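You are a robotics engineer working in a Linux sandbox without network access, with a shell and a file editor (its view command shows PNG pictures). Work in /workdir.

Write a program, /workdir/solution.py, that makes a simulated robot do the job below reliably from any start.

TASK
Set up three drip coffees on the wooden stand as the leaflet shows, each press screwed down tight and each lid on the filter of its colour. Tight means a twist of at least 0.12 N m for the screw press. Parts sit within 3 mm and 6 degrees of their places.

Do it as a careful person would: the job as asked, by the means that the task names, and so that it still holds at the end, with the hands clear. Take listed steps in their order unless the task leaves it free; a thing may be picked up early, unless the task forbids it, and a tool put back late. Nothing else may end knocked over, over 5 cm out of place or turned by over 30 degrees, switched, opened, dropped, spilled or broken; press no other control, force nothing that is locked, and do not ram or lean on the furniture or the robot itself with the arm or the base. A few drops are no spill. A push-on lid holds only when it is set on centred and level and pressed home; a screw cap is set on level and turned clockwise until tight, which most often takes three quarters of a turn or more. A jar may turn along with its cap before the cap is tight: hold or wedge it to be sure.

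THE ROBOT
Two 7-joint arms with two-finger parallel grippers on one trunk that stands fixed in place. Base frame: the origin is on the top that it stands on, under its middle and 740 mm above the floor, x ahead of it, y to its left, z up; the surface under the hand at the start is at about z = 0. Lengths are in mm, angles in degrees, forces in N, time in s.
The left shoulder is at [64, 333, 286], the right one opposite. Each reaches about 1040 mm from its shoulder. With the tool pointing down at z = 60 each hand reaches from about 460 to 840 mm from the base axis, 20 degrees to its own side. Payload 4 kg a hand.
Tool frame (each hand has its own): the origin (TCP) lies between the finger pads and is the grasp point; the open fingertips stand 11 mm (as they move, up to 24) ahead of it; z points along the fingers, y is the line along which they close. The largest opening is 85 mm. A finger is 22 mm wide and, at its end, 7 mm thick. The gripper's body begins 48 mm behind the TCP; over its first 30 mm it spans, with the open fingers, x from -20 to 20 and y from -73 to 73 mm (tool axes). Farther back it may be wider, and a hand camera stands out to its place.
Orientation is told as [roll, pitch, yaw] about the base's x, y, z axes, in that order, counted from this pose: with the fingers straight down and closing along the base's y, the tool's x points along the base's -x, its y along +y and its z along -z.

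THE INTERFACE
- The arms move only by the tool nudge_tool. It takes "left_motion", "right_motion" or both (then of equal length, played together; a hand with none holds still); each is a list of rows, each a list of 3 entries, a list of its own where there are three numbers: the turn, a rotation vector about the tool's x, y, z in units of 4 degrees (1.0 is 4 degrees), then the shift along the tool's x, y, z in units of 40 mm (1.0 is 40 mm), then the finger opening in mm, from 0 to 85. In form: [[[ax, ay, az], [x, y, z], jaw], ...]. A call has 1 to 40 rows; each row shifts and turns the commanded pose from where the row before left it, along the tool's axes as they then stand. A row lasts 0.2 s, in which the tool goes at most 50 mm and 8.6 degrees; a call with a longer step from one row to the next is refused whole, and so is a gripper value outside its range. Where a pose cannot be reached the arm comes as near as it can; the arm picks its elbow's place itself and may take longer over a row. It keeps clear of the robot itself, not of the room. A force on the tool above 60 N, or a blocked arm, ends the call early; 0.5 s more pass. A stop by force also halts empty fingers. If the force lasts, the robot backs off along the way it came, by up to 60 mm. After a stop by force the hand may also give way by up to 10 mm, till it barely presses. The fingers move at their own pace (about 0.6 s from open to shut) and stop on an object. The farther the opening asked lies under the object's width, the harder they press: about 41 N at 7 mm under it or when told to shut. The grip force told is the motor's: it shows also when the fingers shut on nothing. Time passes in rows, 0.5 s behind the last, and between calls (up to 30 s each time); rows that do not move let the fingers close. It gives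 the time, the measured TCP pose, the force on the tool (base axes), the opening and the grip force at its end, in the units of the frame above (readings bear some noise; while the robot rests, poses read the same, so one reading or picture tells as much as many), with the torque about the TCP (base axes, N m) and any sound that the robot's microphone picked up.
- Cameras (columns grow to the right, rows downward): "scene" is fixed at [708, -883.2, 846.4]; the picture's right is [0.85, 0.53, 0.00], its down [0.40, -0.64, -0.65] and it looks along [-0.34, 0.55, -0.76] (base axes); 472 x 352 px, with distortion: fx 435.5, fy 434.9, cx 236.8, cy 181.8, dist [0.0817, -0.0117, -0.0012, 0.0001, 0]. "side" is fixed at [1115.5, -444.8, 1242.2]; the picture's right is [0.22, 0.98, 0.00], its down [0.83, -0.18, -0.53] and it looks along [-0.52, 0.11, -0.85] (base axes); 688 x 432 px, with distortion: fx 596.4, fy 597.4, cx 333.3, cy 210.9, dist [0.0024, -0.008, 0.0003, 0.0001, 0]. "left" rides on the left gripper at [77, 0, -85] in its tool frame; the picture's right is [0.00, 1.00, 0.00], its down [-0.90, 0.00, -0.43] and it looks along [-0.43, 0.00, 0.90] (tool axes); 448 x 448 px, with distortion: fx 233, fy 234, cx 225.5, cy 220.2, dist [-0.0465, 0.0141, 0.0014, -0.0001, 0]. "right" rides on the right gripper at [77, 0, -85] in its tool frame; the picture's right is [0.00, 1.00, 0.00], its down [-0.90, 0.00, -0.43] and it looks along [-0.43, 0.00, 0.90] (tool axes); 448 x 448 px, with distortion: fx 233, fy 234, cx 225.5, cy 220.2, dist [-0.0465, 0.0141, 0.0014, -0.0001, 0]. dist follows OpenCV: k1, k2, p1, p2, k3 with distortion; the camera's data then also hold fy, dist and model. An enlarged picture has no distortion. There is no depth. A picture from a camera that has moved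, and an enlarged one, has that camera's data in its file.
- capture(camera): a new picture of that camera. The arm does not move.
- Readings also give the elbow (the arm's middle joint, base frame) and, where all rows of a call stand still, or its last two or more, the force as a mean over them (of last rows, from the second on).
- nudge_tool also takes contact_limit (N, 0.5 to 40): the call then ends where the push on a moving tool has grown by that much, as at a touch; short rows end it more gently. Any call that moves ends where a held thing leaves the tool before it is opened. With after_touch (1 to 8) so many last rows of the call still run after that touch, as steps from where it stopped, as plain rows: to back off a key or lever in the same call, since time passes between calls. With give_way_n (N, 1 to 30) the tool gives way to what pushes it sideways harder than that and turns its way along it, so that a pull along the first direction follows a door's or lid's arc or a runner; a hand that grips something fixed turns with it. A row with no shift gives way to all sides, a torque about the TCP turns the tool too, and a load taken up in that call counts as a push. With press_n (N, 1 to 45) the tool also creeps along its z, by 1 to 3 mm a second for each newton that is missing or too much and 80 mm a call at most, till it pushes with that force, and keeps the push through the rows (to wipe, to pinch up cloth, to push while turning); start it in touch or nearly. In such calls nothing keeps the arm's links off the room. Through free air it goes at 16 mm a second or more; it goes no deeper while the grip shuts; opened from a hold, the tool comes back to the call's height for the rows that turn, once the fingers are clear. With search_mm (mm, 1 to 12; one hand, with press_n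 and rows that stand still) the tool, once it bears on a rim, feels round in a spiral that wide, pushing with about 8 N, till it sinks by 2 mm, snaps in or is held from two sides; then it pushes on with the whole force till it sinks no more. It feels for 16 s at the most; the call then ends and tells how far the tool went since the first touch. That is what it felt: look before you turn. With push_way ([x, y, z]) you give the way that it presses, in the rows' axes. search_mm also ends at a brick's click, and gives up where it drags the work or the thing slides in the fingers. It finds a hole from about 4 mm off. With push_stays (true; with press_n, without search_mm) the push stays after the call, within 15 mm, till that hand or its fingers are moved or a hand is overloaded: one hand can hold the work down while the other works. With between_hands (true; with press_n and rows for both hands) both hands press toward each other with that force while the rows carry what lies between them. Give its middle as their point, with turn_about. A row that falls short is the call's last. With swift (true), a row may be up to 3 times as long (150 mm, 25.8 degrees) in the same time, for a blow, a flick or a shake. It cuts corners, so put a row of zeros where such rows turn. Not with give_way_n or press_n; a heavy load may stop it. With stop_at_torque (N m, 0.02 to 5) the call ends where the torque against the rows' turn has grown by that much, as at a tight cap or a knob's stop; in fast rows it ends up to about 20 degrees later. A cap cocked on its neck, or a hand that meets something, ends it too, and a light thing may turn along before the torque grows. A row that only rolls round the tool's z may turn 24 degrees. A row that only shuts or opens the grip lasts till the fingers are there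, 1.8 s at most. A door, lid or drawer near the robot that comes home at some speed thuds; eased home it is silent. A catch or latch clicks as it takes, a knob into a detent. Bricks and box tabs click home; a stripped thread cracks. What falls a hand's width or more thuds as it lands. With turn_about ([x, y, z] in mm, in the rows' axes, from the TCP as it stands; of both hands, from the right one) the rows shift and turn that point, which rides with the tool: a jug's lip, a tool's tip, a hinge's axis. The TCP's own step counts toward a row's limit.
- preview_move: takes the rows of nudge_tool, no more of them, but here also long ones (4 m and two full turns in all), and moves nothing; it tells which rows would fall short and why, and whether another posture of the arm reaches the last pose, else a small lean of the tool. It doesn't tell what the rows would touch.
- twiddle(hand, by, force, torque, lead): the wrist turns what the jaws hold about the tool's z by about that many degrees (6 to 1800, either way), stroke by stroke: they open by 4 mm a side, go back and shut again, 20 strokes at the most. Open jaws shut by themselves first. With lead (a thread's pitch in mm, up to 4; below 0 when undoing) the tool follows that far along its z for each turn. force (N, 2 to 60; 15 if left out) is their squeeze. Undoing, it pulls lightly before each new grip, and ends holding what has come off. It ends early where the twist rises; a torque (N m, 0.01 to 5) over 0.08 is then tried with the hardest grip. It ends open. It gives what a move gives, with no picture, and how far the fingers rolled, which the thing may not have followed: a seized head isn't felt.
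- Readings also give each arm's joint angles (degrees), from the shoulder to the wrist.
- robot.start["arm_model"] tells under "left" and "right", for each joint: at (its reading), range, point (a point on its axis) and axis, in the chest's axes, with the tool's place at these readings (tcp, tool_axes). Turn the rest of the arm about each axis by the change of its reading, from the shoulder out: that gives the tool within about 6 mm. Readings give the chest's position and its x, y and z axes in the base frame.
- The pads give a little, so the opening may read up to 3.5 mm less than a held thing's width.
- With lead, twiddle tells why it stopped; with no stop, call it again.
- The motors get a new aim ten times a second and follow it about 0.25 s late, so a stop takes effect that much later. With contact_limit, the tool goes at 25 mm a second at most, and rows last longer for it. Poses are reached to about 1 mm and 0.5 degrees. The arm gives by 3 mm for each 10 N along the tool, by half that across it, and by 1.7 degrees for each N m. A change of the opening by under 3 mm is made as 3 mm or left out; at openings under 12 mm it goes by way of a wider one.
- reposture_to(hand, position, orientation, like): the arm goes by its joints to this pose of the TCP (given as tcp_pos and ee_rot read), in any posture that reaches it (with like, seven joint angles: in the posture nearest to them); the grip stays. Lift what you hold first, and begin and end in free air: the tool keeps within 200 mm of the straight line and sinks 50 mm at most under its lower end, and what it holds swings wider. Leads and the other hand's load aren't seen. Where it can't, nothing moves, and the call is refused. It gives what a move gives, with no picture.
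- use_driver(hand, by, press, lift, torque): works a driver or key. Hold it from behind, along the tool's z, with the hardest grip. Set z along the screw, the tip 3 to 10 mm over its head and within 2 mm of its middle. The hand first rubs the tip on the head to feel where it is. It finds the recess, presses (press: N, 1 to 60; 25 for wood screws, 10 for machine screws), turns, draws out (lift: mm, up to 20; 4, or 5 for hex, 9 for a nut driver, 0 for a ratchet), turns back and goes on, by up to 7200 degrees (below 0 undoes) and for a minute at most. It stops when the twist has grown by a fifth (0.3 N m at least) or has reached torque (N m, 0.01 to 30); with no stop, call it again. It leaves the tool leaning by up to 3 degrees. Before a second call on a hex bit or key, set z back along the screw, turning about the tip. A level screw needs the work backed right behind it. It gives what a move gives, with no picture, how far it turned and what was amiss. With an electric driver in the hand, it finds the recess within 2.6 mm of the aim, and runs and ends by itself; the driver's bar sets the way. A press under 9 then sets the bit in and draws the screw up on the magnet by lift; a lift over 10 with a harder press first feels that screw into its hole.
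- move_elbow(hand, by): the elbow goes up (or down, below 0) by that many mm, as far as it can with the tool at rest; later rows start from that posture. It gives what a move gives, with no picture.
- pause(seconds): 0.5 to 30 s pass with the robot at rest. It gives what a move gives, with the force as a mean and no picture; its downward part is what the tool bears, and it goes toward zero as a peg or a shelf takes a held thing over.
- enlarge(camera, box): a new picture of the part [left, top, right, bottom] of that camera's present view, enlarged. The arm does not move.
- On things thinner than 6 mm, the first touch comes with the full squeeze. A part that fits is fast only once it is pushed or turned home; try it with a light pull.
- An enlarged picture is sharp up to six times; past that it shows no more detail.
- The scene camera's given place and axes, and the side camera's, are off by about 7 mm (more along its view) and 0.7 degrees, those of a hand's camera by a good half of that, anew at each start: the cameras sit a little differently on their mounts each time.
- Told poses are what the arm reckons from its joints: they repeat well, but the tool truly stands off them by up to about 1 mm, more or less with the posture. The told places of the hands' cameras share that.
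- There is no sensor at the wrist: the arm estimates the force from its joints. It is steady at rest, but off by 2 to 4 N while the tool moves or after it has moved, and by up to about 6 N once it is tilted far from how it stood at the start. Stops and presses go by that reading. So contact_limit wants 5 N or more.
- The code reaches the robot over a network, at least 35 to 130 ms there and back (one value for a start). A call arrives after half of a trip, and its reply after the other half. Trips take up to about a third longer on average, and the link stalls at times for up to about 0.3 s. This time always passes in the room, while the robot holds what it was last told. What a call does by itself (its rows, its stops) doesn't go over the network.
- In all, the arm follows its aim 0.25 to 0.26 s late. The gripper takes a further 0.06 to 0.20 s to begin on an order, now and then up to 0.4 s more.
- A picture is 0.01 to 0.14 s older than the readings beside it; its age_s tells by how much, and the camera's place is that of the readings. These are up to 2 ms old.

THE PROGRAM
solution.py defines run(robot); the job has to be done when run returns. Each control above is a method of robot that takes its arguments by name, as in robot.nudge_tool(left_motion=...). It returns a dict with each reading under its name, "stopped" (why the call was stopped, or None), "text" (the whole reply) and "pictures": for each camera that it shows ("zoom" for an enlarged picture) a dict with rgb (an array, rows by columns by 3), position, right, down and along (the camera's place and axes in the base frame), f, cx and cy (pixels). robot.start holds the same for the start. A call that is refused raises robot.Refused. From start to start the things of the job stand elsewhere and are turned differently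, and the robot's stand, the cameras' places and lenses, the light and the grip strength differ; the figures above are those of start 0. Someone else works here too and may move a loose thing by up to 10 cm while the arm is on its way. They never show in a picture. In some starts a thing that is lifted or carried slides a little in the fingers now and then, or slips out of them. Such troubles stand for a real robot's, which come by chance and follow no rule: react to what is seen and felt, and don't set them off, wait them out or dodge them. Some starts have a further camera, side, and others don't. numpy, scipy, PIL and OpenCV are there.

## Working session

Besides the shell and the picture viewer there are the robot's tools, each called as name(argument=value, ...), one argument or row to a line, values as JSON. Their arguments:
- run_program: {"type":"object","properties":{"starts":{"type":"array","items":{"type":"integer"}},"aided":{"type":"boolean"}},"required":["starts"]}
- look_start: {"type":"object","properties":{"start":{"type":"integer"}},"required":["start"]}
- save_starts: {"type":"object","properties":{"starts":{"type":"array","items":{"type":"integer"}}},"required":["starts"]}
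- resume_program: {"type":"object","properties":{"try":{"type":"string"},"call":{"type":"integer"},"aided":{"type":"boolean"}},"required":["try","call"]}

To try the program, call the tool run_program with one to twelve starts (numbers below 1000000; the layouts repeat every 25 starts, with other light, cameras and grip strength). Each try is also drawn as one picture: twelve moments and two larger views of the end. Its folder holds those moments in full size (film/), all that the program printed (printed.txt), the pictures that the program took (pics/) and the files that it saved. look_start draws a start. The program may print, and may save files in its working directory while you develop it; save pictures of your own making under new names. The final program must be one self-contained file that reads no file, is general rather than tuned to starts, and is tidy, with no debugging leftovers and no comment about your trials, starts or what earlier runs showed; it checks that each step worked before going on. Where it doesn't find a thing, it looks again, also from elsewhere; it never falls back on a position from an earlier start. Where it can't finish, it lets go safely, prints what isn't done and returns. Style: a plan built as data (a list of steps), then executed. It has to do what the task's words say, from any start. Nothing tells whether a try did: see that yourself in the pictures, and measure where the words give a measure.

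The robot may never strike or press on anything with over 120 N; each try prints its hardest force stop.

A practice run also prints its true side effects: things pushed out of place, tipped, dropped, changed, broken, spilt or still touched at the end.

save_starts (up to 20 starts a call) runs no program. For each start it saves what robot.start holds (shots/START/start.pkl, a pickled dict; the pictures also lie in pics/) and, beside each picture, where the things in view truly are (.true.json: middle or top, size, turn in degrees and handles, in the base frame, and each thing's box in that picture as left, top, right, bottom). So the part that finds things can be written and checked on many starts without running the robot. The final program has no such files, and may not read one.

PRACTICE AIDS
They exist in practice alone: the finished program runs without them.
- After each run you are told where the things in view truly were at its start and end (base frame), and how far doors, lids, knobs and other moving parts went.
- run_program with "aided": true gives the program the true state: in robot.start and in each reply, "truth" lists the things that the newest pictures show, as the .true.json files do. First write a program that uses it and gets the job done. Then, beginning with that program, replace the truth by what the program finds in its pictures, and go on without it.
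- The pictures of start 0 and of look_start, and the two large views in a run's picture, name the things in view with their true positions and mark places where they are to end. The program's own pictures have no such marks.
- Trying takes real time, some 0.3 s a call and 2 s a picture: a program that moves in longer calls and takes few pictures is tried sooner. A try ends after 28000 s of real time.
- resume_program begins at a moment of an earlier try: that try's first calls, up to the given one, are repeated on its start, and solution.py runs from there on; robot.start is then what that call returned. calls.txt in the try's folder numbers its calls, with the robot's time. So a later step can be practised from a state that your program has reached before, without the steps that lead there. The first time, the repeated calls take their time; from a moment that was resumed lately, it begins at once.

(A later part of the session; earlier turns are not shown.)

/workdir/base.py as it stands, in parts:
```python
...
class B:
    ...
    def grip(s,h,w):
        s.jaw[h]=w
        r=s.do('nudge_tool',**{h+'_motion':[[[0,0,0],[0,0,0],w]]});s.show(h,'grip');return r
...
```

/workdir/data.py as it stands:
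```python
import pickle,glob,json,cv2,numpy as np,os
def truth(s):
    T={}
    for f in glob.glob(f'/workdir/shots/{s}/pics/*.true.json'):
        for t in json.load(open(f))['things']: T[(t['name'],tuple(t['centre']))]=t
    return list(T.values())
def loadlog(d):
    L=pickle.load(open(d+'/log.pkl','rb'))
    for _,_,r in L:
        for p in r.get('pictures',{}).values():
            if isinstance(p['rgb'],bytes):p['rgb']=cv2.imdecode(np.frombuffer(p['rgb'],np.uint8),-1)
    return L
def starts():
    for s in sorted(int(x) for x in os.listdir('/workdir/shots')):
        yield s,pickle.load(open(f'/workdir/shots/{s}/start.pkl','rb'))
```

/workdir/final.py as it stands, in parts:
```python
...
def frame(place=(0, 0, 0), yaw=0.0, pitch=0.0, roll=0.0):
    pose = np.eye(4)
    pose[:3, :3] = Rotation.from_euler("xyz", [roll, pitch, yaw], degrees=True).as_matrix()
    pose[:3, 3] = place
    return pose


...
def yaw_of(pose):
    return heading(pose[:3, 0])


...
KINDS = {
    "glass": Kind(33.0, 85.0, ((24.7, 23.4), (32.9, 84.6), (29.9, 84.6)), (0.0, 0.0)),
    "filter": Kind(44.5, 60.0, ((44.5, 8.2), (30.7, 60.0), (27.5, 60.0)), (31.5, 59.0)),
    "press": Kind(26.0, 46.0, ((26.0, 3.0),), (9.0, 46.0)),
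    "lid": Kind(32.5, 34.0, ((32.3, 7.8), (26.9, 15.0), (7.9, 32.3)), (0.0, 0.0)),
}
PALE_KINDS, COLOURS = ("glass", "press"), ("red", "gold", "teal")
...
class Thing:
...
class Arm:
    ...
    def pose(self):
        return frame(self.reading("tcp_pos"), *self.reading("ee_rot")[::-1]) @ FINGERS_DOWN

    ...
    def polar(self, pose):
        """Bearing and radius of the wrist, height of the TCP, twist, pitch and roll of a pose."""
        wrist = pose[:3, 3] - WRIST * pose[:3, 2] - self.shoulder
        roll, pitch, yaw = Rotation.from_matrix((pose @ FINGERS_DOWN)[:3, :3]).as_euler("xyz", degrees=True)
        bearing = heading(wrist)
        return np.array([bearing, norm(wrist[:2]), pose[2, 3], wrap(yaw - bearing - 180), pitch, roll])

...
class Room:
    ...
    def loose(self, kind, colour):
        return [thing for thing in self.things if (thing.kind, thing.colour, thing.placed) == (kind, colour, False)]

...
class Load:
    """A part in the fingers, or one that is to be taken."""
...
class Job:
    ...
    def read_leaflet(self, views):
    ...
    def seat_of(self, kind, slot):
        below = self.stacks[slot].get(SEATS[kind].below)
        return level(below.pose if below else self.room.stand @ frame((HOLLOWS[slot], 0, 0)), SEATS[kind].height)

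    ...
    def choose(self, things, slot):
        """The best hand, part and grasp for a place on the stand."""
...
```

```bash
    def take_hold(self):
        arm, grasp = self.arm, self.grasp()
        above = shifted(grasp, 20 * UP)
        swing = wrap(yaw_of(grasp @ FINGERS_DOWN) - self.last_yaw - 90) - wrap(yaw_of(arm.aim @ FINGERS_DOWN) - self.last_yaw - 90)
        arm.jaw = self.GRIP.opening
        turned = arm.aim @ frame(yaw=-swing)
        rows = [[[0, 0, -swing / 36], [0, 0, 0], arm.jaw]] * 9 if abs(swing) > 5 else []
        arm.aim = turned if rows else arm.aim
        if arm.play(rows + arm.rows([above]), above) or arm.feel(grasp, 5):
            raise Trouble("the fingers met something on their way to the tab")
        self.gripped = True
        if abs(arm.set_jaw(0) - self.GRIP.width) > 2.5:
            raise Trouble("the fingers did not get the tab")

    def let_go(self):
        if not self.gripped:
            return
        arm = self.arm
        while self.push > LIGHT_PUSH:
            self.bear(0, max(self.push - 13, LIGHT_PUSH))
        slack = [[0, 0, 0], [0, 0, -GIVE * self.push / 40], 0]
        self.push, self.gripped, arm.jaw = 0.0, False, self.GRIP.opening
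        arm.aim, above = arm.pose, shifted(arm.pose, 20 * UP)
        arm.play([slack, STILL + [arm.jaw]] + arm.rows([above]), above)

    def bear(self, angle, push):
        """Turns clockwise under a push and steers back to the filter's axis; gives the twist felt."""
        arm, count = self.arm, int(abs(angle) / 12) + 1
        aside = apply(inv(arm.pose), self.cup.pose[:3, 3]) * [1, 1, 0]
        rows = [[[0, 0, 0], list(aside / 40), 0]] + [STILL + [0]] * (3 if push != self.push else 0)
        self.push = push
        stopped = arm.play(rows + [[[0, 0, angle / count / 4], [0, 0, 0], 0]] * count, arm.pose, press_n=push)
        self.press.pose = arm.pose @ inv(self.GRIP.hold(0))
        if stopped:
            raise Trouble(f"the turn was stopped: {stopped}")
        return arm.reading("wrist_torque")[2]

    def turn(self, angle, push):
        """Turns by any angle, taking new holds as needed; gives the twist felt at the end."""
        while True:
            room = wrap(yaw_of(self.arm.pose @ FINGERS_DOWN) - self.last_yaw - 90) + 90
            if not self.gripped or room < min(angle, 5):
                self.let_go()
                self.take_hold()
                continue
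            part = min(angle, room + 2)
            twist, angle = self.bear(part, push), angle - part
            if angle <= 0:
                return twist

    def ears(self):
        pose = level(self.cup.pose, self.cup.pose[2, 3])
        self.cup.pose = with_turn(self.arm.zoom(hull(*self.cup.body, 4)), "filter", pose)
        return yaw_of(self.cup.pose)

    def turns_along(self, angle, push):
        before = self.ears()
        self.turn(angle, push)
        return abs(wrap(before - self.ears() - angle, 180)) < angle / 2

    def run_down(self):
        sunk = SEATS["press"].height - self.press.pose[2, 3]
        for _ in range(int((THREAD_TURNS - 0.5) * 2 * (1 - sunk / THREAD_LENGTH))):
            self.idle.append(self.turn(180, LIGHT_PUSH))
        self.turn(10, LIGHT_PUSH)
        for _ in range(12):
            if self.turns_along(90, LIGHT_PUSH):
                return
        raise Trouble("the press does not take its thread")

    def tighten(self):
        idle = np.mean(self.idle + [0.0] * 5)
        for push in (FIRM_PUSH, HARDEST_PUSH, HARDEST_PUSH):
            for step in np.linspace(self.push, push, 3)[1:]:
                self.turn(5, step)
            self.turn(20, push)
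            twist = np.mean([self.turn(8, push) for _ in range(14)]) - idle
            if twist > TIGHT + 0.06:
                return
        if twist < TIGHT:
            raise Trouble(f"the press takes a twist of only {twist:.2f} N m")

    def align(self, yaw):
        while self.push > LIGHT_PUSH:
            self.bear(0, max(self.push - 13, LIGHT_PUSH))
        for _ in range(5):
            off = (self.ears() - yaw + 10) % 180 - 10
            if abs(off) < 2:
                return
            self.turn(off - 4 * (off > 20), 5.0)
        raise Trouble("the filter's ears do not come into line")


# ------------------------------------------------------------------ the plan

SLOTS = range(len(HOLLOWS))
PLAN = (        # words, the coffee that it belongs to, action, its arguments
    [("look over the table", None, Job.survey, ())]
    + [(f"calibrate the {name} camera", None, Job.calibrate, (name,)) for name in ("left", "right")]
    + [("find the stand's front", None, Job.find_front, ())]
    + [(f"set {kind} {slot + 1} in place", slot, Job.set_in_place, (kind, slot))
       for kind in ("glass", "filter") for slot in SLOTS]
    + [step for slot in SLOTS for step in ((f"set press {slot + 1} in place", slot, Job.set_in_place, ("press", slot)),
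                                           (f"screw press {slot + 1} tight", slot, Job.screw_down, (slot,)))]
    + [(f"set lid {slot + 1} in place", slot, Job.set_in_place, ("lid", slot)) for slot in SLOTS])
TRIES = 6


def attempt(robot, action, *arguments):
    """Runs an action; gives the trouble that ended it, or None."""
    try:
        action(*arguments)
    except (Trouble, robot.Refused) as trouble:
        return trouble
    return None


def run(robot):
    job, undone, spoilt = Job(robot), [], set()
    for words, slot, action, arguments in PLAN:
        if spoilt & {None, slot}:
            undone.append(words)
            continue
        for _ in range(TRIES):
            trouble = attempt(robot, action, job, *arguments)
            if trouble is None:
                break
            print(f"{words}: {trouble.args[0]}")
            attempt(robot, job.recover, trouble)
        else:
            attempt(robot, job.put_back)
            undone.append(words)
            spoilt.add(slot)
    attempt(robot, job.clear_hands)
    print("Not done: " + "; ".join(undone) if undone else "All three coffees are set up.")
EOF
python3 - <<'EOF'
s=open('/workdir/src/p1_head.py').read()
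s=s.replace('''    """A step did not work as planned."""
''','''    """A step did not work as planned."""


class Missing(Trouble):
    """A thing, given after the words, is not where it was."""
''')
open('/workdir/src/p1_head.py','w').write(s)
s=open('/workdir/src/p2_see.py').read()
s=s.replace('''HELD = np''','''TILTED = np.array([20.0, 20.0, 4.0, 8.0, 8.0, 0.01])
HELD = np''')
s=s.replace('''def with_turn(''','''def find_tab(view, pose):
    """The pose of a press inside its filter, from the top of its tab."""
    pose = best_match(view, TAB_EDGES, grid_of_poses(pose, span(1, 1), span(1, 1), span(8, 1), span(90, 3)), 0.4)
    return best_match(view, TAB_EDGES, grid_of_poses(pose, span(0.5, 0.5), span(0.5, 0.5), span(1, 0.5), span(3, 1)), 0.2)


def with_turn(''')
open('/workdir/src/p2_see.py','w').write(s)
EOF
cat > src/dev_rec.py <<'EOF'


# ---- dev recorder
import pickle as _pk, builtins as _bi, time as _tm
class _Rec:
    def __init__(s,robot):
        s._r=robot;s.start=robot.start;s.Refused=robot.Refused;s.log=[('start',{},robot.start)];s.f=open('lines.txt','w');s.n=0;s.truth=None
    def note(s,*a): _bi.print(*a,file=s.f,flush=True)
    def __getattr__(s,name):
        def f(**kw):
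            r=getattr(s._r,name)(**kw);s.n+=1
            s.log.append((name,kw,{k:v for k,v in r.items() if k!='truth' or name in('capture','enlarge')}))
            if name in('capture','enlarge'): s.truth=r.get('truth')
            h='left' if 'left_motion' in kw or kw.get('hand')=='left' else 'right'
            opt={k:v for k,v in kw.items() if 'motion' not in k}
            if h+'_tcp_pos' in r and name not in('capture','enlarge','preview_move'):
                ex={k:v for k,v in r.items() if not k.startswith(('left','right','chest','stopped ')) and k not in('t','text','pictures','truth','arm_model') and v is not None}
                s.note(s.n,name[:5],h[0],len(kw.get(h+'_motion',[])),opt or '','t',r['t'],r[h+'_tcp_pos'],r[h+'_ee_rot'],'F',r[h+'_ft_force'],'Tz',r[h+'_wrist_torque'][2],'w',r[h+'_width'],r[h+'_finger_force'],'q',[round(v) for v in r[h+'_joint angles']][2::2],str(ex)[:170] if ex else '')
            elif name!='preview_move' or 'fall short' in r['text']: s.note(s.n,name,opt,r['text'][:200].replace('\n',' ') if name=='preview_move' else '')
            return r
        return f
    def save(s):
        for _,_,r in s.log:
            r['pictures']={k:dict(p,rgb=cv2.imencode('.png',p['rgb'])[1].tobytes()) for k,p in r.get('pictures',{}).items()}
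        _pk.dump(s.log,open('log.pkl','wb'))
_run=run
def _pose(p): return f"[{p[0,3]:.1f},{p[1,3]:.1f},{p[2,3]:.1f}] yaw {yaw_of(p):.0f} tilt {tilt_of(p):.1f}"
def _instrument(rec):
    G=globals()
    def tru(p,kind):
        T=[t for t in rec.truth or [] if t['name'].endswith(kind) and norm(np.array(t['centre'][:2])-p[:2,3])<30]
        return ''.join(f" TRUE {t['centre'][:2]} z{t['foot_top_z'][0]} yaw {t['yaw']} tilt {t['tilt']}" for t in T)
    def wrapf(owner,name,show,before=None):
        f=owner[name] if isinstance(owner,dict) else getattr(owner,name)
        def g(*a,**k):
            if before: rec.note('##',name,before(a))
            r=f(*a,**k)
            if show: rec.note('  #',name,show(a,r))
            return r
        owner.__setitem__(name,g) if isinstance(owner,dict) else setattr(owner,name,g)
    wrapf(G,'locate',lambda a,r:f"{a[1]} {_pose(r[0])} agree {r[1]:.2f}"+tru(r[0],a[1]))
    wrapf(G,'find_tab',lambda a,r:_pose(r)+tru(r,'press'))
    wrapf(G,'identify',lambda a,r:f"spot {a[1]} {a[1].score:.2f} {a[1].pose[:2,3]} -> {r}")
    wrapf(G,'with_turn',lambda a,r:f"{yaw_of(r):.1f}"+tru(r,a[1]))
    wrapf(G,'solve_mounting',lambda a,r:f"{r[0][:3,3].round(2)} {turn_between(np.eye(4),r[0]).round(2)} misfit {r[1]:.3f}")
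    wrapf(Job,'choose',lambda a,r:f"{r[0].name} {r[1].thing} {_pose(r[1].thing.pose)} w {r[1].grip.width} polar {r[0].polar(r[1].grasp).round()}")
    wrapf(Job,'measure_seat',lambda a,r:_pose(r))
    wrapf(Job,'measure_load',lambda a,r:_pose(inv(a[1].load.hold)@np.eye(4))+' hold '+str(a[1].load.hold[:3,3].round(1)))
    wrapf(Job,'shows_label',lambda a,r:f"{_pose(a[2])} {r}")
    wrapf(Driver,'tighten',None,lambda a:np.round(a[0].idle,2))
    wrapf(Driver,'align',None,lambda a:a[1])
    at=G['attempt']
    def attempt(robot,action,*a):
        rec.note('###',action.__name__,a[1:] if a and isinstance(a[0],Job) else '','cpu',round(_tm.process_time()))
        r=at(robot,action,*a)
        if r: rec.note('### TROUBLE',r.args[0])
        return r
    G['attempt']=attempt
def run(robot):
    rec=_Rec(robot);_instrument(rec)
    try: _run(rec)
    finally: rec.save()
EOF
cat > mk.sh <<'EOF'
#!/bin/sh
cd /workdir
cat src/p1_head.py src/p2_see.py src/p3_arm.py src/p4_job.py > final.py
if [ "$1" = final ]; then cp final.py solution.py; else cat final.py src/dev_rec.py > solution.py; fi
python3 -c "import ast;ast.parse(open('solution.py').read())"; python3 -m pyflakes final.py 2>/dev/null
EOF
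./mk.sh; wc -l final.py
```

```text
1422 final.py
```

```bash
cd /workdir; cat > tmp/plan.py <<'EOF'
import sys;sys.path.insert(0,'/workdir')
exec(open('/workdir/final.py').read())
from data import *
import time
class R: pass
def world(s,rng=None):
    r=R();r.start=pickle.load(open(f'/workdir/shots/{s}/start.pkl','rb'));j=Job(r);room=j.room
    for t in truth(s):
        n=t['name'].split();P=frame(t['centre'][:2]+[0],t['yaw'])
        if n[-1]=='stand':room.stand=P
        elif n[-1]=='leaflet':L=P@frame((0,-96,0))
        else:room.things.append(Thing(n[-1],n[0] if n[0] in COLOURS else '',P))
    globals()['find_leaflet']=lambda v:L;globals()['read_colour_order']=lambda v,l:list(COLOURS)
    j.read_leaflet([])
    return j
def play(j,verbose=True,before=None):
    out=[];bad=[]
    for kind in KINDS:
        for slot in range(3):
            T=j.room.loose(kind,'' if kind in PALE_KINDS else COLOURS[slot])
            if before: before(j,T)
            try:arm,load=j.choose(T,slot)
            except Trouble as e: out.append(f'FAIL {kind}{T[0].pose[:2,3].round()}');bad.append((kind,slot,T[0].pose[:2,3].round(),round(yaw_of(T[0].pose))));load=Load(T[0],None,None,0)
            else:
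                p=arm.polar(load.grasp);out.append(f'{kind[0]}{arm.name[0].upper()}{p[4]:.0f}'+('e' if load.grip.width==21.8 else ''))
            load.thing.pose=j.seat_of(kind,slot);load.thing.placed=True;j.stacks[slot][kind]=load.thing
    return out,bad
if __name__=='__main__':
    for s in range(13):
        t0=time.time();j=world(s);out,_=play(j);print(s,[round(a.polar(a.rest)[0]) for a in j.arms.values()],' '.join(out),round(time.time()-t0,1))
EOF
python3 tmp/plan.py
```

```text
0 [-70, 0] gL0 gR0 gR0 fR0 fR0 fL8 pR0 pR0 pL22 lR0 lR0 lR-8 2.3
1 [-70, 0] gL0 gR0 gR0 fR0 fR0 fL8 pR0 pR0 pR-8 lR8 lR0 lR0 1.9
2 [-70, 0] gL0 gR0 gR-8 fR0 fR0 fL8 pR0 pR0 pR0 lR-15 lR0 lR0 2.3
3 [-70, 0] gL0 gL0 gR0 fR0 fR0 fR0 pR0 pR0 pR0 lR0 lL0 lL8 1.9
4 [-70, -20] gL0 gR-8 gL15 fL0 fL0 fR0 pR0 pR0 pR-8 lR0 lR0 lR0 2.7
5 [-70, 0] gR0 gR0 gL0 fR0 fR0 fL0 pR0 pL15 pL22 lR0 lR8 lR0 3.1
6 [-70, 0] gL0 gL0 gR0 fL0 fR0 fR-15 pR0 pR0 pR0 lR0 lR0 lR0 1.8
7 [-70, 0] gL0 gR0 gR0 fR0 fR0 fL8 pR0 pR0 pR0 lR0 lL15 lR8 2.0
8 [-70, 0] gR0 gL0 gR-15 fR0 fR0 fR0 pR0 pL8 pR8 lR0 lR0 lR0 2.4
9 [-70, -20] gL0 gL0 gR0 fR-8 fR0 fL-8 pR0 pR0 pL8 lR0 lR-8 lR-8 4.4
10 [-70, 0] gL0 gR0 gR0 fR0 fR0 fL-8 pR0 pR0 pR0 lR0 lR0 lR0 2.7
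11 [-70, 0] gL0 gR0 gR0 fR0 fR8 fL15 pR0 pR0 pR0 lR-15 lR0 lR0 2.9
12 [-70, -20] gL0 gR0 gR-8 fR0 fR-15 fL15 pR0 pR0 pR8 lR0 lR0 lR0 3.4
```

run_program(
  starts=[6,3],
  aided=true,
)

```text
start 6: the program ran to its end; ended at 191 s after 122 calls; force stops 0; side effects: none; picture: runs/021_start6/film.png
truly, at the start (base frame, mm): coffee stand middle [372.0, -203.0, 11.0], turned -47.0 degrees; milk glass middle [210.0, -217.0, 43.0], turned -174.0 degrees; red drip filter middle [130.0, -82.0, 30.0], turned 126.0 degrees; red filter lid middle [582.0, -217.0, 17.0], turned 43.0 degrees; milk glass middle [735.0, -299.0, 43.0], turned -95.0 degrees; gold drip filter middle [226.0, 105.0, 30.0], turned 23.0 degrees; gold filter lid middle [507.0, -464.0, 17.0], turned -163.0 degrees; milk glass middle [493.0, -14.0, 43.0], turned 45.0 degrees; teal drip filter middle [302.0, -308.0, 30.0], turned 49.0 degrees; teal filter lid middle [642.0, -519.0, 17.0], turned -98.0 degrees; screw press middle [379.0, -420.0, 23.0], turned 63.0 degrees; screw press middle [572.0, -376.0, 23.0], turned 137.0 degrees; screw press middle [431.0, -91.0, 23.0], turned -156.0 degrees; leaflet middle [631.0, 71.0, 133.0], turned -46.0 degrees
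truly, at the end (base frame, mm): coffee stand middle [372.0, -203.0, 11.0], turned -47.0 degrees; milk glass middle [210.0, -217.0, 43.0], turned -174.0 degrees; red drip filter middle [176.0, -21.0, 30.0], turned 127.0 degrees; red filter lid middle [582.0, -217.0, 17.0], turned 43.0 degrees; milk glass middle [735.0, -299.0, 43.0], turned -95.0 degrees; gold drip filter middle [226.0, 105.0, 30.0], turned 23.0 degrees; gold filter lid middle [507.0, -464.0, 17.0], turned -163.0 degrees; milk glass middle [493.0, -14.0, 43.0], turned 45.0 degrees; teal drip filter middle [302.0, -308.0, 30.0], turned 49.0 degrees; teal filter lid middle [642.0, -519.0, 17.0], turned -98.0 degrees; screw press middle [379.0, -420.0, 23.0], turned 63.0 degrees; screw press middle [572.0, -376.0, 23.0], turned 137.0 degrees; screw press middle [431.0, -91.0, 23.0], turned -156.0 degrees
calibrate the left camera: the red filter is not where it was
calibrate the left camera: the left camera's views do not agree
calibrate the left camera: the left camera's views do not agree
calibrate the left camera: the left camera's views do not agree
calibrate the left camera: the left camera's views do not agree
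calibrate the left camera: the left camera's views do not agree
Not done: calibrate the left camera; calibrate the right camera; find the stand's front; set glass 1 in place; set glass 2 in place; set glass 3 in place; set filter 1 in place; set filter 2 in place; set filter 3 in place; set press 1 in place; screw press 1 tight; set press 2 in place; screw press 2 tight; set press 3 in place; screw press 3 tight; set lid 1 in place; set lid 2 in place; set lid 3 in place

start 3: the program ran to its end; ended at 18 s after 9 calls; force stops 0; side effects: none; picture: runs/021_start3/film.png
truly, at the start (base frame, mm): coffee stand middle [289.0, -135.0, 11.0], turned -45.0 degrees; milk glass middle [424.0, 83.0, 43.0], turned 44.0 degrees; red drip filter middle [113.0, 47.0, 30.0], turned -34.0 degrees; red filter lid middle [640.0, -192.0, 17.0], turned -139.0 degrees; milk glass middle [330.0, 149.0, 43.0], turned -146.0 degrees; gold drip filter middle [200.0, 239.0, 30.0], turned -64.0 degrees; gold filter lid middle [438.0, -104.0, 17.0], turned -40.0 degrees; milk glass middle [515.0, -12.0, 43.0], turned 59.0 degrees; teal drip filter middle [359.0, -26.0, 30.0], turned -138.0 degrees; teal filter lid middle [220.0, -274.0, 17.0], turned -124.0 degrees; screw press middle [453.0, -466.0, 23.0], turned 81.0 degrees; screw press middle [449.0, -323.0, 23.0], turned 75.0 degrees; screw press middle [558.0, -87.0, 23.0], turned -41.0 degrees; leaflet middle [555.0, 172.0, 133.0], turned -46.0 degrees
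truly, at the end (base frame, mm): coffee stand middle [289.0, -135.0, 11.0], turned -45.0 degrees; milk glass middle [424.0, 83.0, 43.0], turned 44.0 degrees; red drip filter middle [113.0, 47.0, 30.0], turned -34.0 degrees; red filter lid middle [640.0, -192.0, 17.0], turned -139.0 degrees; milk glass middle [330.0, 149.0, 43.0], turned -146.0 degrees; gold drip filter middle [200.0, 239.0, 30.0], turned -64.0 degrees; gold filter lid middle [438.0, -104.0, 17.0], turned -40.0 degrees; milk glass middle [515.0, -12.0, 43.0], turned 59.0 degrees; teal drip filter middle [359.0, -26.0, 30.0], turned -138.0 degrees; teal filter lid middle [220.0, -274.0, 17.0], turned -124.0 degrees; screw press middle [453.0, -466.0, 23.0], turned 81.0 degrees; screw press middle [449.0, -323.0, 23.0], turned 75.0 degrees; screw press middle [558.0, -87.0, 23.0], turned -41.0 degrees; leaflet middle [555.0, 172.0, 133.0], turned -46.0 degrees
look over the table: the stand or the leaflet is not to be seen
look over the table: the stand or the leaflet is not to be seen
look over the table: the stand or the leaflet is not to be seen
look over the table: the stand or the leaflet is not to be seen
look over the table: the stand or the leaflet is not to be seen
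look over the table: the stand or the leaflet is not to be seen
Not done: look over the table; calibrate the left camera; calibrate the right camera; find the stand's front; set glass 1 in place; set glass 2 in place; set glass 3 in place; set filter 1 in place; set filter 2 in place; set filter 3 in place; set press 1 in place; screw press 1 tight; set press 2 in place; screw press 2 tight; set press 3 in place; screw press 3 tight; set lid 1 in place; set lid 2 in place; set lid 3 in place
```

```bash
cd /workdir && wc -l src/*.py && cat runs/021_start6/lines.txt | cut -c1-220 | head -120
```

```text
   62 src/dev_rec.py
   86 src/p1_head.py
  443 src/p2_see.py
  223 src/p3_arm.py
  670 src/p4_job.py
 1484 total
### survey () cpu 1
2 nudge r 25  t 5.9 [297.5, -496.1, 369.7] [0.0, 0.1, 145.0] F [1.6, 1.9, -0.3] Tz -0.02 w 85.3 0.0 q [32, 3, -3] 
4 nudge l 26  t 11.9 [328.9, 60.5, 359.5] [0.2, 15.0, 135.0] F [0.9, -0.5, -1.3] Tz 0.09 w 85.3 0.1 q [-30, -1, 1] 
5 capture {'camera': 'left'} 
6 enlarge {'camera': 'left', 'box': [207, 64, 281, 138]} 
  # locate glass [427.7,-82.9,-3.3] yaw 0 tilt 0.6 agree 0.42
  # locate press [430.6,-88.1,-4.9] yaw 0 tilt 0.5 agree 1.00 TRUE [431.0, -91.0] z0.0 yaw -156.0 tilt 0
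  # with_turn 24.0 TRUE [431.0, -91.0] z0.0 yaw -156.0 tilt 0
  # identify spot glass 0.71 [428. -82.] -> press
7 enlarge {'camera': 'left', 'box': [343, 97, 427, 181]} 
  # locate glass [211.2,-215.7,-3.8] yaw 0 tilt 0.5 agree 0.89 TRUE [210.0, -217.0] z0.0 yaw -174.0 tilt 0
  # with_turn 0.0 TRUE [210.0, -217.0] z0.0 yaw -174.0 tilt 0
  # identify spot glass 0.64 [ 214. -214.] -> glass
8 enlarge {'camera': 'left', 'box': [210, 224, 284, 298]} 
  # locate filter [222.7,106.5,-5.4] yaw 0 tilt 0.8 agree 0.96 TRUE [226.0, 105.0] z0.0 yaw 23.0 tilt 0
  # with_turn 24.1 TRUE [226.0, 105.0] z0.0 yaw 23.0 tilt 0
  # identify spot gold filter 0.53 [224. 106.] -> gold filter
9 enlarge {'camera': 'left', 'box': [144, 68, 218, 142]} 
  # locate glass [491.8,-10.3,-3.6] yaw 0 tilt 0.5 agree 0.84 TRUE [493.0, -14.0] z0.0 yaw 45.0 tilt 0
  # with_turn 0.0 TRUE [493.0, -14.0] z0.0 yaw 45.0 tilt 0
  # identify spot glass 0.48 [492.  -8.] -> glass
10 enlarge {'camera': 'left', 'box': [340, 18, 430, 108]} 
  # locate filter [303.4,-309.2,-9.3] yaw 0 tilt 0.5 agree 0.96 TRUE [302.0, -308.0] z0.0 yaw 49.0 tilt 0
  # with_turn 49.1 TRUE [302.0, -308.0] z0.0 yaw 49.0 tilt 0
  # identify spot teal filter 0.44 [ 306. -302.] -> teal filter
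11 enlarge {'camera': 'left', 'box': [314, 190, 390, 266]} 
  # locate filter [127.3,-83.2,-6.6] yaw 0 tilt 0.6 agree 0.96 TRUE [130.0, -82.0] z0.0 yaw 126.0 tilt 0
  # with_turn -53.5 TRUE [130.0, -82.0] z0.0 yaw 126.0 tilt 0
  # identify spot red filter 0.44 [130. -82.] -> red filter
12 enlarge {'camera': 'left', 'box': [330, 0, 448, 118]} 
  # locate glass [380.0,-388.0,0.0] yaw 0 tilt 0.0 agree 0.00
  # locate press [381.7,-412.4,-0.4] yaw -0 tilt 0.6 agree 1.00 TRUE [379.0, -420.0] z0.0 yaw 63.0 tilt 0
  # with_turn 56.0 TRUE [379.0, -420.0] z0.0 yaw 63.0 tilt 0
  # identify spot glass 0.18 [ 380. -388.] -> press
14 nudge r 7  t 22.9 [159.1, -603.1, 369.9] [-0.1, -0.2, 110.2] F [1.9, 1.8, -0.4] Tz -0.02 w 85.3 0.1 q [49, 5, -6] 
16 nudge l 8  t 25.2 [305.6, -133.1, 339.6] [-0.3, 10.1, 117.7] F [0.4, 1.0, -0.3] Tz 0.08 w 85.3 0.1 q [-39, 19, -14] 
17 capture {'camera': 'left'} 
18 enlarge {'camera': 'left', 'box': [61, 30, 135, 104]} 
  # locate lid [581.0,-212.2,-2.9] yaw 0 tilt 0.5 agree 0.71 TRUE [582.0, -217.0] z0.0 yaw 43.0 tilt 0
  # with_turn 0.0 TRUE [582.0, -217.0] z0.0 yaw 43.0 tilt 0
  # identify spot red lid 0.88 [ 580. -212.] -> red lid
19 enlarge {'camera': 'left', 'box': [336, 25, 448, 137]} 
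  # locate glass [79.3,-446.2,-13.3] yaw 0 tilt 1.7 agree 0.27
  # identify spot glass 0.29 [  88. -436.] -> None
20 enlarge {'camera': 'left', 'box': [284, 307, 358, 381]} 
  # locate press [-31.0,70.6,-8.1] yaw 0 tilt 0.2 agree 0.40
  # locate glass [-7.5,54.1,0.0] yaw 0 tilt 0.0 agree 0.00
  # identify spot press 0.25 [-34.  64.] -> None
21 enlarge {'camera': 'left', 'box': [350, 158, 448, 256]} 
  # locate glass [-52.0,-300.0,0.0] yaw 0 tilt 0.0 agree 0.00
  # identify spot glass 0.23 [ -52. -300.] -> None
23 nudge l 21  t 34.5 [348.8, 330.5, 370.0] [0.0, -0.1, -179.8] F [0.9, -1.8, -0.8] Tz 0.2 w 85.3 0.0 q [-11, -1, 1] 
25 nudge r 24  t 40.1 [436.2, -113.1, 339.9] [-0.1, 9.8, -150.1] F [3.3, 0.5, 1.3] Tz 0.08 w 85.3 0.0 q [6, -2, 2] 
26 capture {'camera': 'right'} 
27 enlarge {'camera': 'right', 'box': [374, 45, 448, 119]} 
  # locate press [748.3,-309.8,9.4] yaw 0 tilt 0.5 agree 0.98
  # locate glass [735.3,-298.6,10.2] yaw 0 tilt 0.4 agree 0.90 TRUE [735.0, -299.0] z0.0 yaw -95.0 tilt 0
  # with_turn 0.0 TRUE [735.0, -299.0] z0.0 yaw -95.0 tilt 0
  # identify spot press 0.70 [ 754. -314.] -> glass
28 enlarge {'camera': 'right', 'box': [365, 214, 439, 288]} 
  # locate lid [507.9,-463.1,12.7] yaw 0 tilt 0.5 agree 0.75 TRUE [507.0, -464.0] z0.0 yaw -163.0 tilt 0
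  # with_turn 0.0 TRUE [507.0, -464.0] z0.0 yaw -163.0 tilt 0
  # identify spot gold lid 0.68 [ 508. -474.] -> gold lid
29 enlarge {'camera': 'right', 'box': [351, 158, 437, 244]} 
  # locate glass [568.4,-361.9,10.4] yaw 0 tilt 0.7 agree 0.33
  # locate press [572.4,-375.8,10.4] yaw 0 tilt 0.3 agree 1.00 TRUE [572.0, -376.0] z0.0 yaw 137.0 tilt 0
  # with_turn -42.0 TRUE [572.0, -376.0] z0.0 yaw 137.0 tilt 0
  # identify spot glass 0.39 [ 570. -366.] -> press
31 nudge r 14  t 46.4 [591.1, -472.8, 339.5] [0.0, 15.1, 165.1] F [2.1, 1.5, -1.0] Tz -0.12 w 85.3 0.0 q [26, -12, 9] 
32 capture {'camera': 'right'} 
33 enlarge {'camera': 'right', 'box': [206, 136, 280, 210]} 
  # locate lid [639.8,-518.0,10.9] yaw 0 tilt 0.7 agree 1.00 TRUE [642.0, -519.0] z0.0 yaw -98.0 tilt 0
  # with_turn 0.0 TRUE [642.0, -519.0] z0.0 yaw -98.0 tilt 0
  # identify spot teal lid 0.79 [ 640. -518.] -> teal lid
34 enlarge {'camera': 'right', 'box': [351, 256, 429, 334]} 
  # locate glass [355.7,-723.8,4.0] yaw 0 tilt 0.0 agree 0.03
  # identify spot glass 0.20 [ 360. -726.] -> None
### calibrate ('left',) cpu 17
36 nudge r 19  t 53.1 [158.7, -602.0, 370.3] [0.0, 0.3, 110.1] F [2.2, 1.2, 0.3] Tz 0.02 w 85.3 0.1 q [43, 4, -5] 
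38 nudge l 40  t 61.9 [127.7, -83.3, 368.7] [0.2, -0.1, -0.7] F [0.6, 0.2, -0.5] Tz 0.09 w 85.3 0.1 q [-59, 20, 81] 
39 nudge l 10  t 64.5 [127.6, -83.3, 108.5] [0.1, 0.0, -0.6] F [-0.3, 1.6, -1.2] Tz 0.14 w 85.3 0.1 q [-47, 36, 66] 
40 enlarge {'camera': 'left', 'box': [127, 121, 321, 315]} 
  # locate filter [123.5,-69.3,-2.1] yaw -53 tilt 1.5 agree 0.14
### TROUBLE the red filter is not where it was
### recover  cpu 17
41 move_ l 0 {'hand': 'left', 'by': 300} t 67.0 [127.7, -83.2, 108.9] [0.1, 0.0, -0.6] F [0.9, -2.0, 0.3] Tz 0.08 w 85.3 0.2 q [-7, 5, 95] 
43 nudge l 5  t 68.7 [128.2, -83.3, 220.5] [0.1, 0.0, -0.6] F [-0.2, 1.1, -0.3] Tz 0.09 w 85.3 0.0 q [-8, 3, 97] 
44 capture {'camera': 'left'} 
45 enlarge {'camera': 'left', 'box': [229, 167, 329, 267]} 
  # locate filter [178.9,-18.1,-5.3] yaw 0 tilt 0.8 agree 0.95 TRUE [176.0, -21.0] z0.0 yaw 127.0 tilt 0
  # with_turn -52.6 TRUE [176.0, -21.0] z0.0 yaw 127.0 tilt 0
  # identify spot red filter 0.52 [178. -18.] -> red filter
### calibrate ('left',) cpu 19
47 nudge l 6  t 72.3 [179.3, -18.4, 110.4] [-0.3, -0.2, 8.6] F [-1.8, 0.5, 0.7] Tz 0.14 w 85.3 0.1 q [-4, 3, 98] 
48 enlarge {'camera': 'left', 'box': [129, 121, 321, 313]} 
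  # locate filter [177.7,-18.8,-4.4] yaw -53 tilt 0.8 agree 0.94 TRUE [176.0, -21.0] z0.0 yaw 127.0 tilt 0
50 nudge l 21  t 77.6 [179.3, -18.4, 220.0] [0.0, -0.2, 109.1] F [0.6, -0.1, -0.3] Tz 0.0 w 85.3 0.1 q [10, -3, 3] 
51 enlarge {'camera': 'left', 'box': [166, 121, 282, 237]} 
  # locate filter [175.7,-17.8,-5.4] yaw -53 tilt 0.8 agree 0.97 TRUE [176.0, -21.0] z0.0 yaw 127.0 tilt 0
53 nudge l 5  t 79.6 [150.8, 62.2, 150.8] [0.1, -0.2, 109.0] F [0.5, -1.0, 0.9] Tz 0.08 w 85.3 0.2 q [12, -4, 4] 
54 enlarge {'camera': 'left', 'box': [115, 0, 331, 216]} 
  # locate filter [176.8,-19.3,-5.3] yaw -53 tilt 0.5 agree 0.89 TRUE [176.0, -21.0] z0.0 yaw 127.0 tilt 0
56 nudge l 5  t 81.6 [179.5, -18.1, 110.0] [0.0, 0.0, 109.0] F [0.3, -1.2, -0.9] Tz 0.15 w 85.3 0.1 q [10, -7, 7] 
57 enlarge {'camera': 'left', 'box': [129, 122, 321, 314]} 
  # locate filter [175.8,-18.8,-4.4] yaw -53 tilt 0.8 agree 0.97 TRUE [176.0, -21.0] z0.0 yaw 127.0 tilt 0
59 nudge l 25  t 87.7 [179.5, -17.7, 110.1] [0.0, 0.0, -151.5] F [1.2, -0.9, 1.0] Tz 0.01 w 85.3 0.0 q [27, -18, -81] 
60 enlarge {'camera': 'left', 'box': [128, 123, 320, 315]} 
  # locate filter [176.5,-20.7,-3.9] yaw -53 tilt 0.8 agree 0.97 TRUE [176.0, -21.0] z0.0 yaw 127.0 tilt 0
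  # solve_mounting [-15.2   14.7   32.44] [  4.27   6.5  -10.82] misfit 7.063
### TROUBLE the left camera's views do not agree
### recover  cpu 20
### calibrate ('left',) cpu 20
62 nudge l 38  t 96.5 [222.9, 106.6, 110.0] [0.1, -0.3, 26.1] F [-0.4, 0.9, 0.6] Tz 0.09 w 85.3 0.1 q [10, -5, 106] 
63 enlarge {'camera': 'left', 'box': [128, 122, 318, 312]} 
  # locate filter [226.8,106.9,-4.6] yaw 24 tilt 0.7 agree 0.97 TRUE [226.0, 105.0] z0.0 yaw 23.0 tilt 0
65 nudge l 21  t 101.8 [222.7, 106.8, 220.0] [0.0, 0.0, 126.1] F [0.0, -1.1, 0.5] Tz 0.07 w 85.3 0.0 q [10, 0, 1] 
66 enlarge {'camera': 'left', 'box': [167, 121, 283, 237]} 
  # locate filter [224.6,106.9,-5.2] yaw 24 tilt 0.7 agree 0.93 TRUE [226.0, 105.0] z0.0 yaw 23.0 tilt 0
68 nudge l 5  t 103.7 [172.4, 174.9, 179.8] [0.0, 0.1, 126.1] F [-1.3, 0.0, 0.4] Tz 0.1 w 85.3 0.2 q [14, 2, -2] 
69 enlarge {'camera': 'left', 'box': [135, 0, 313, 178]} 
```

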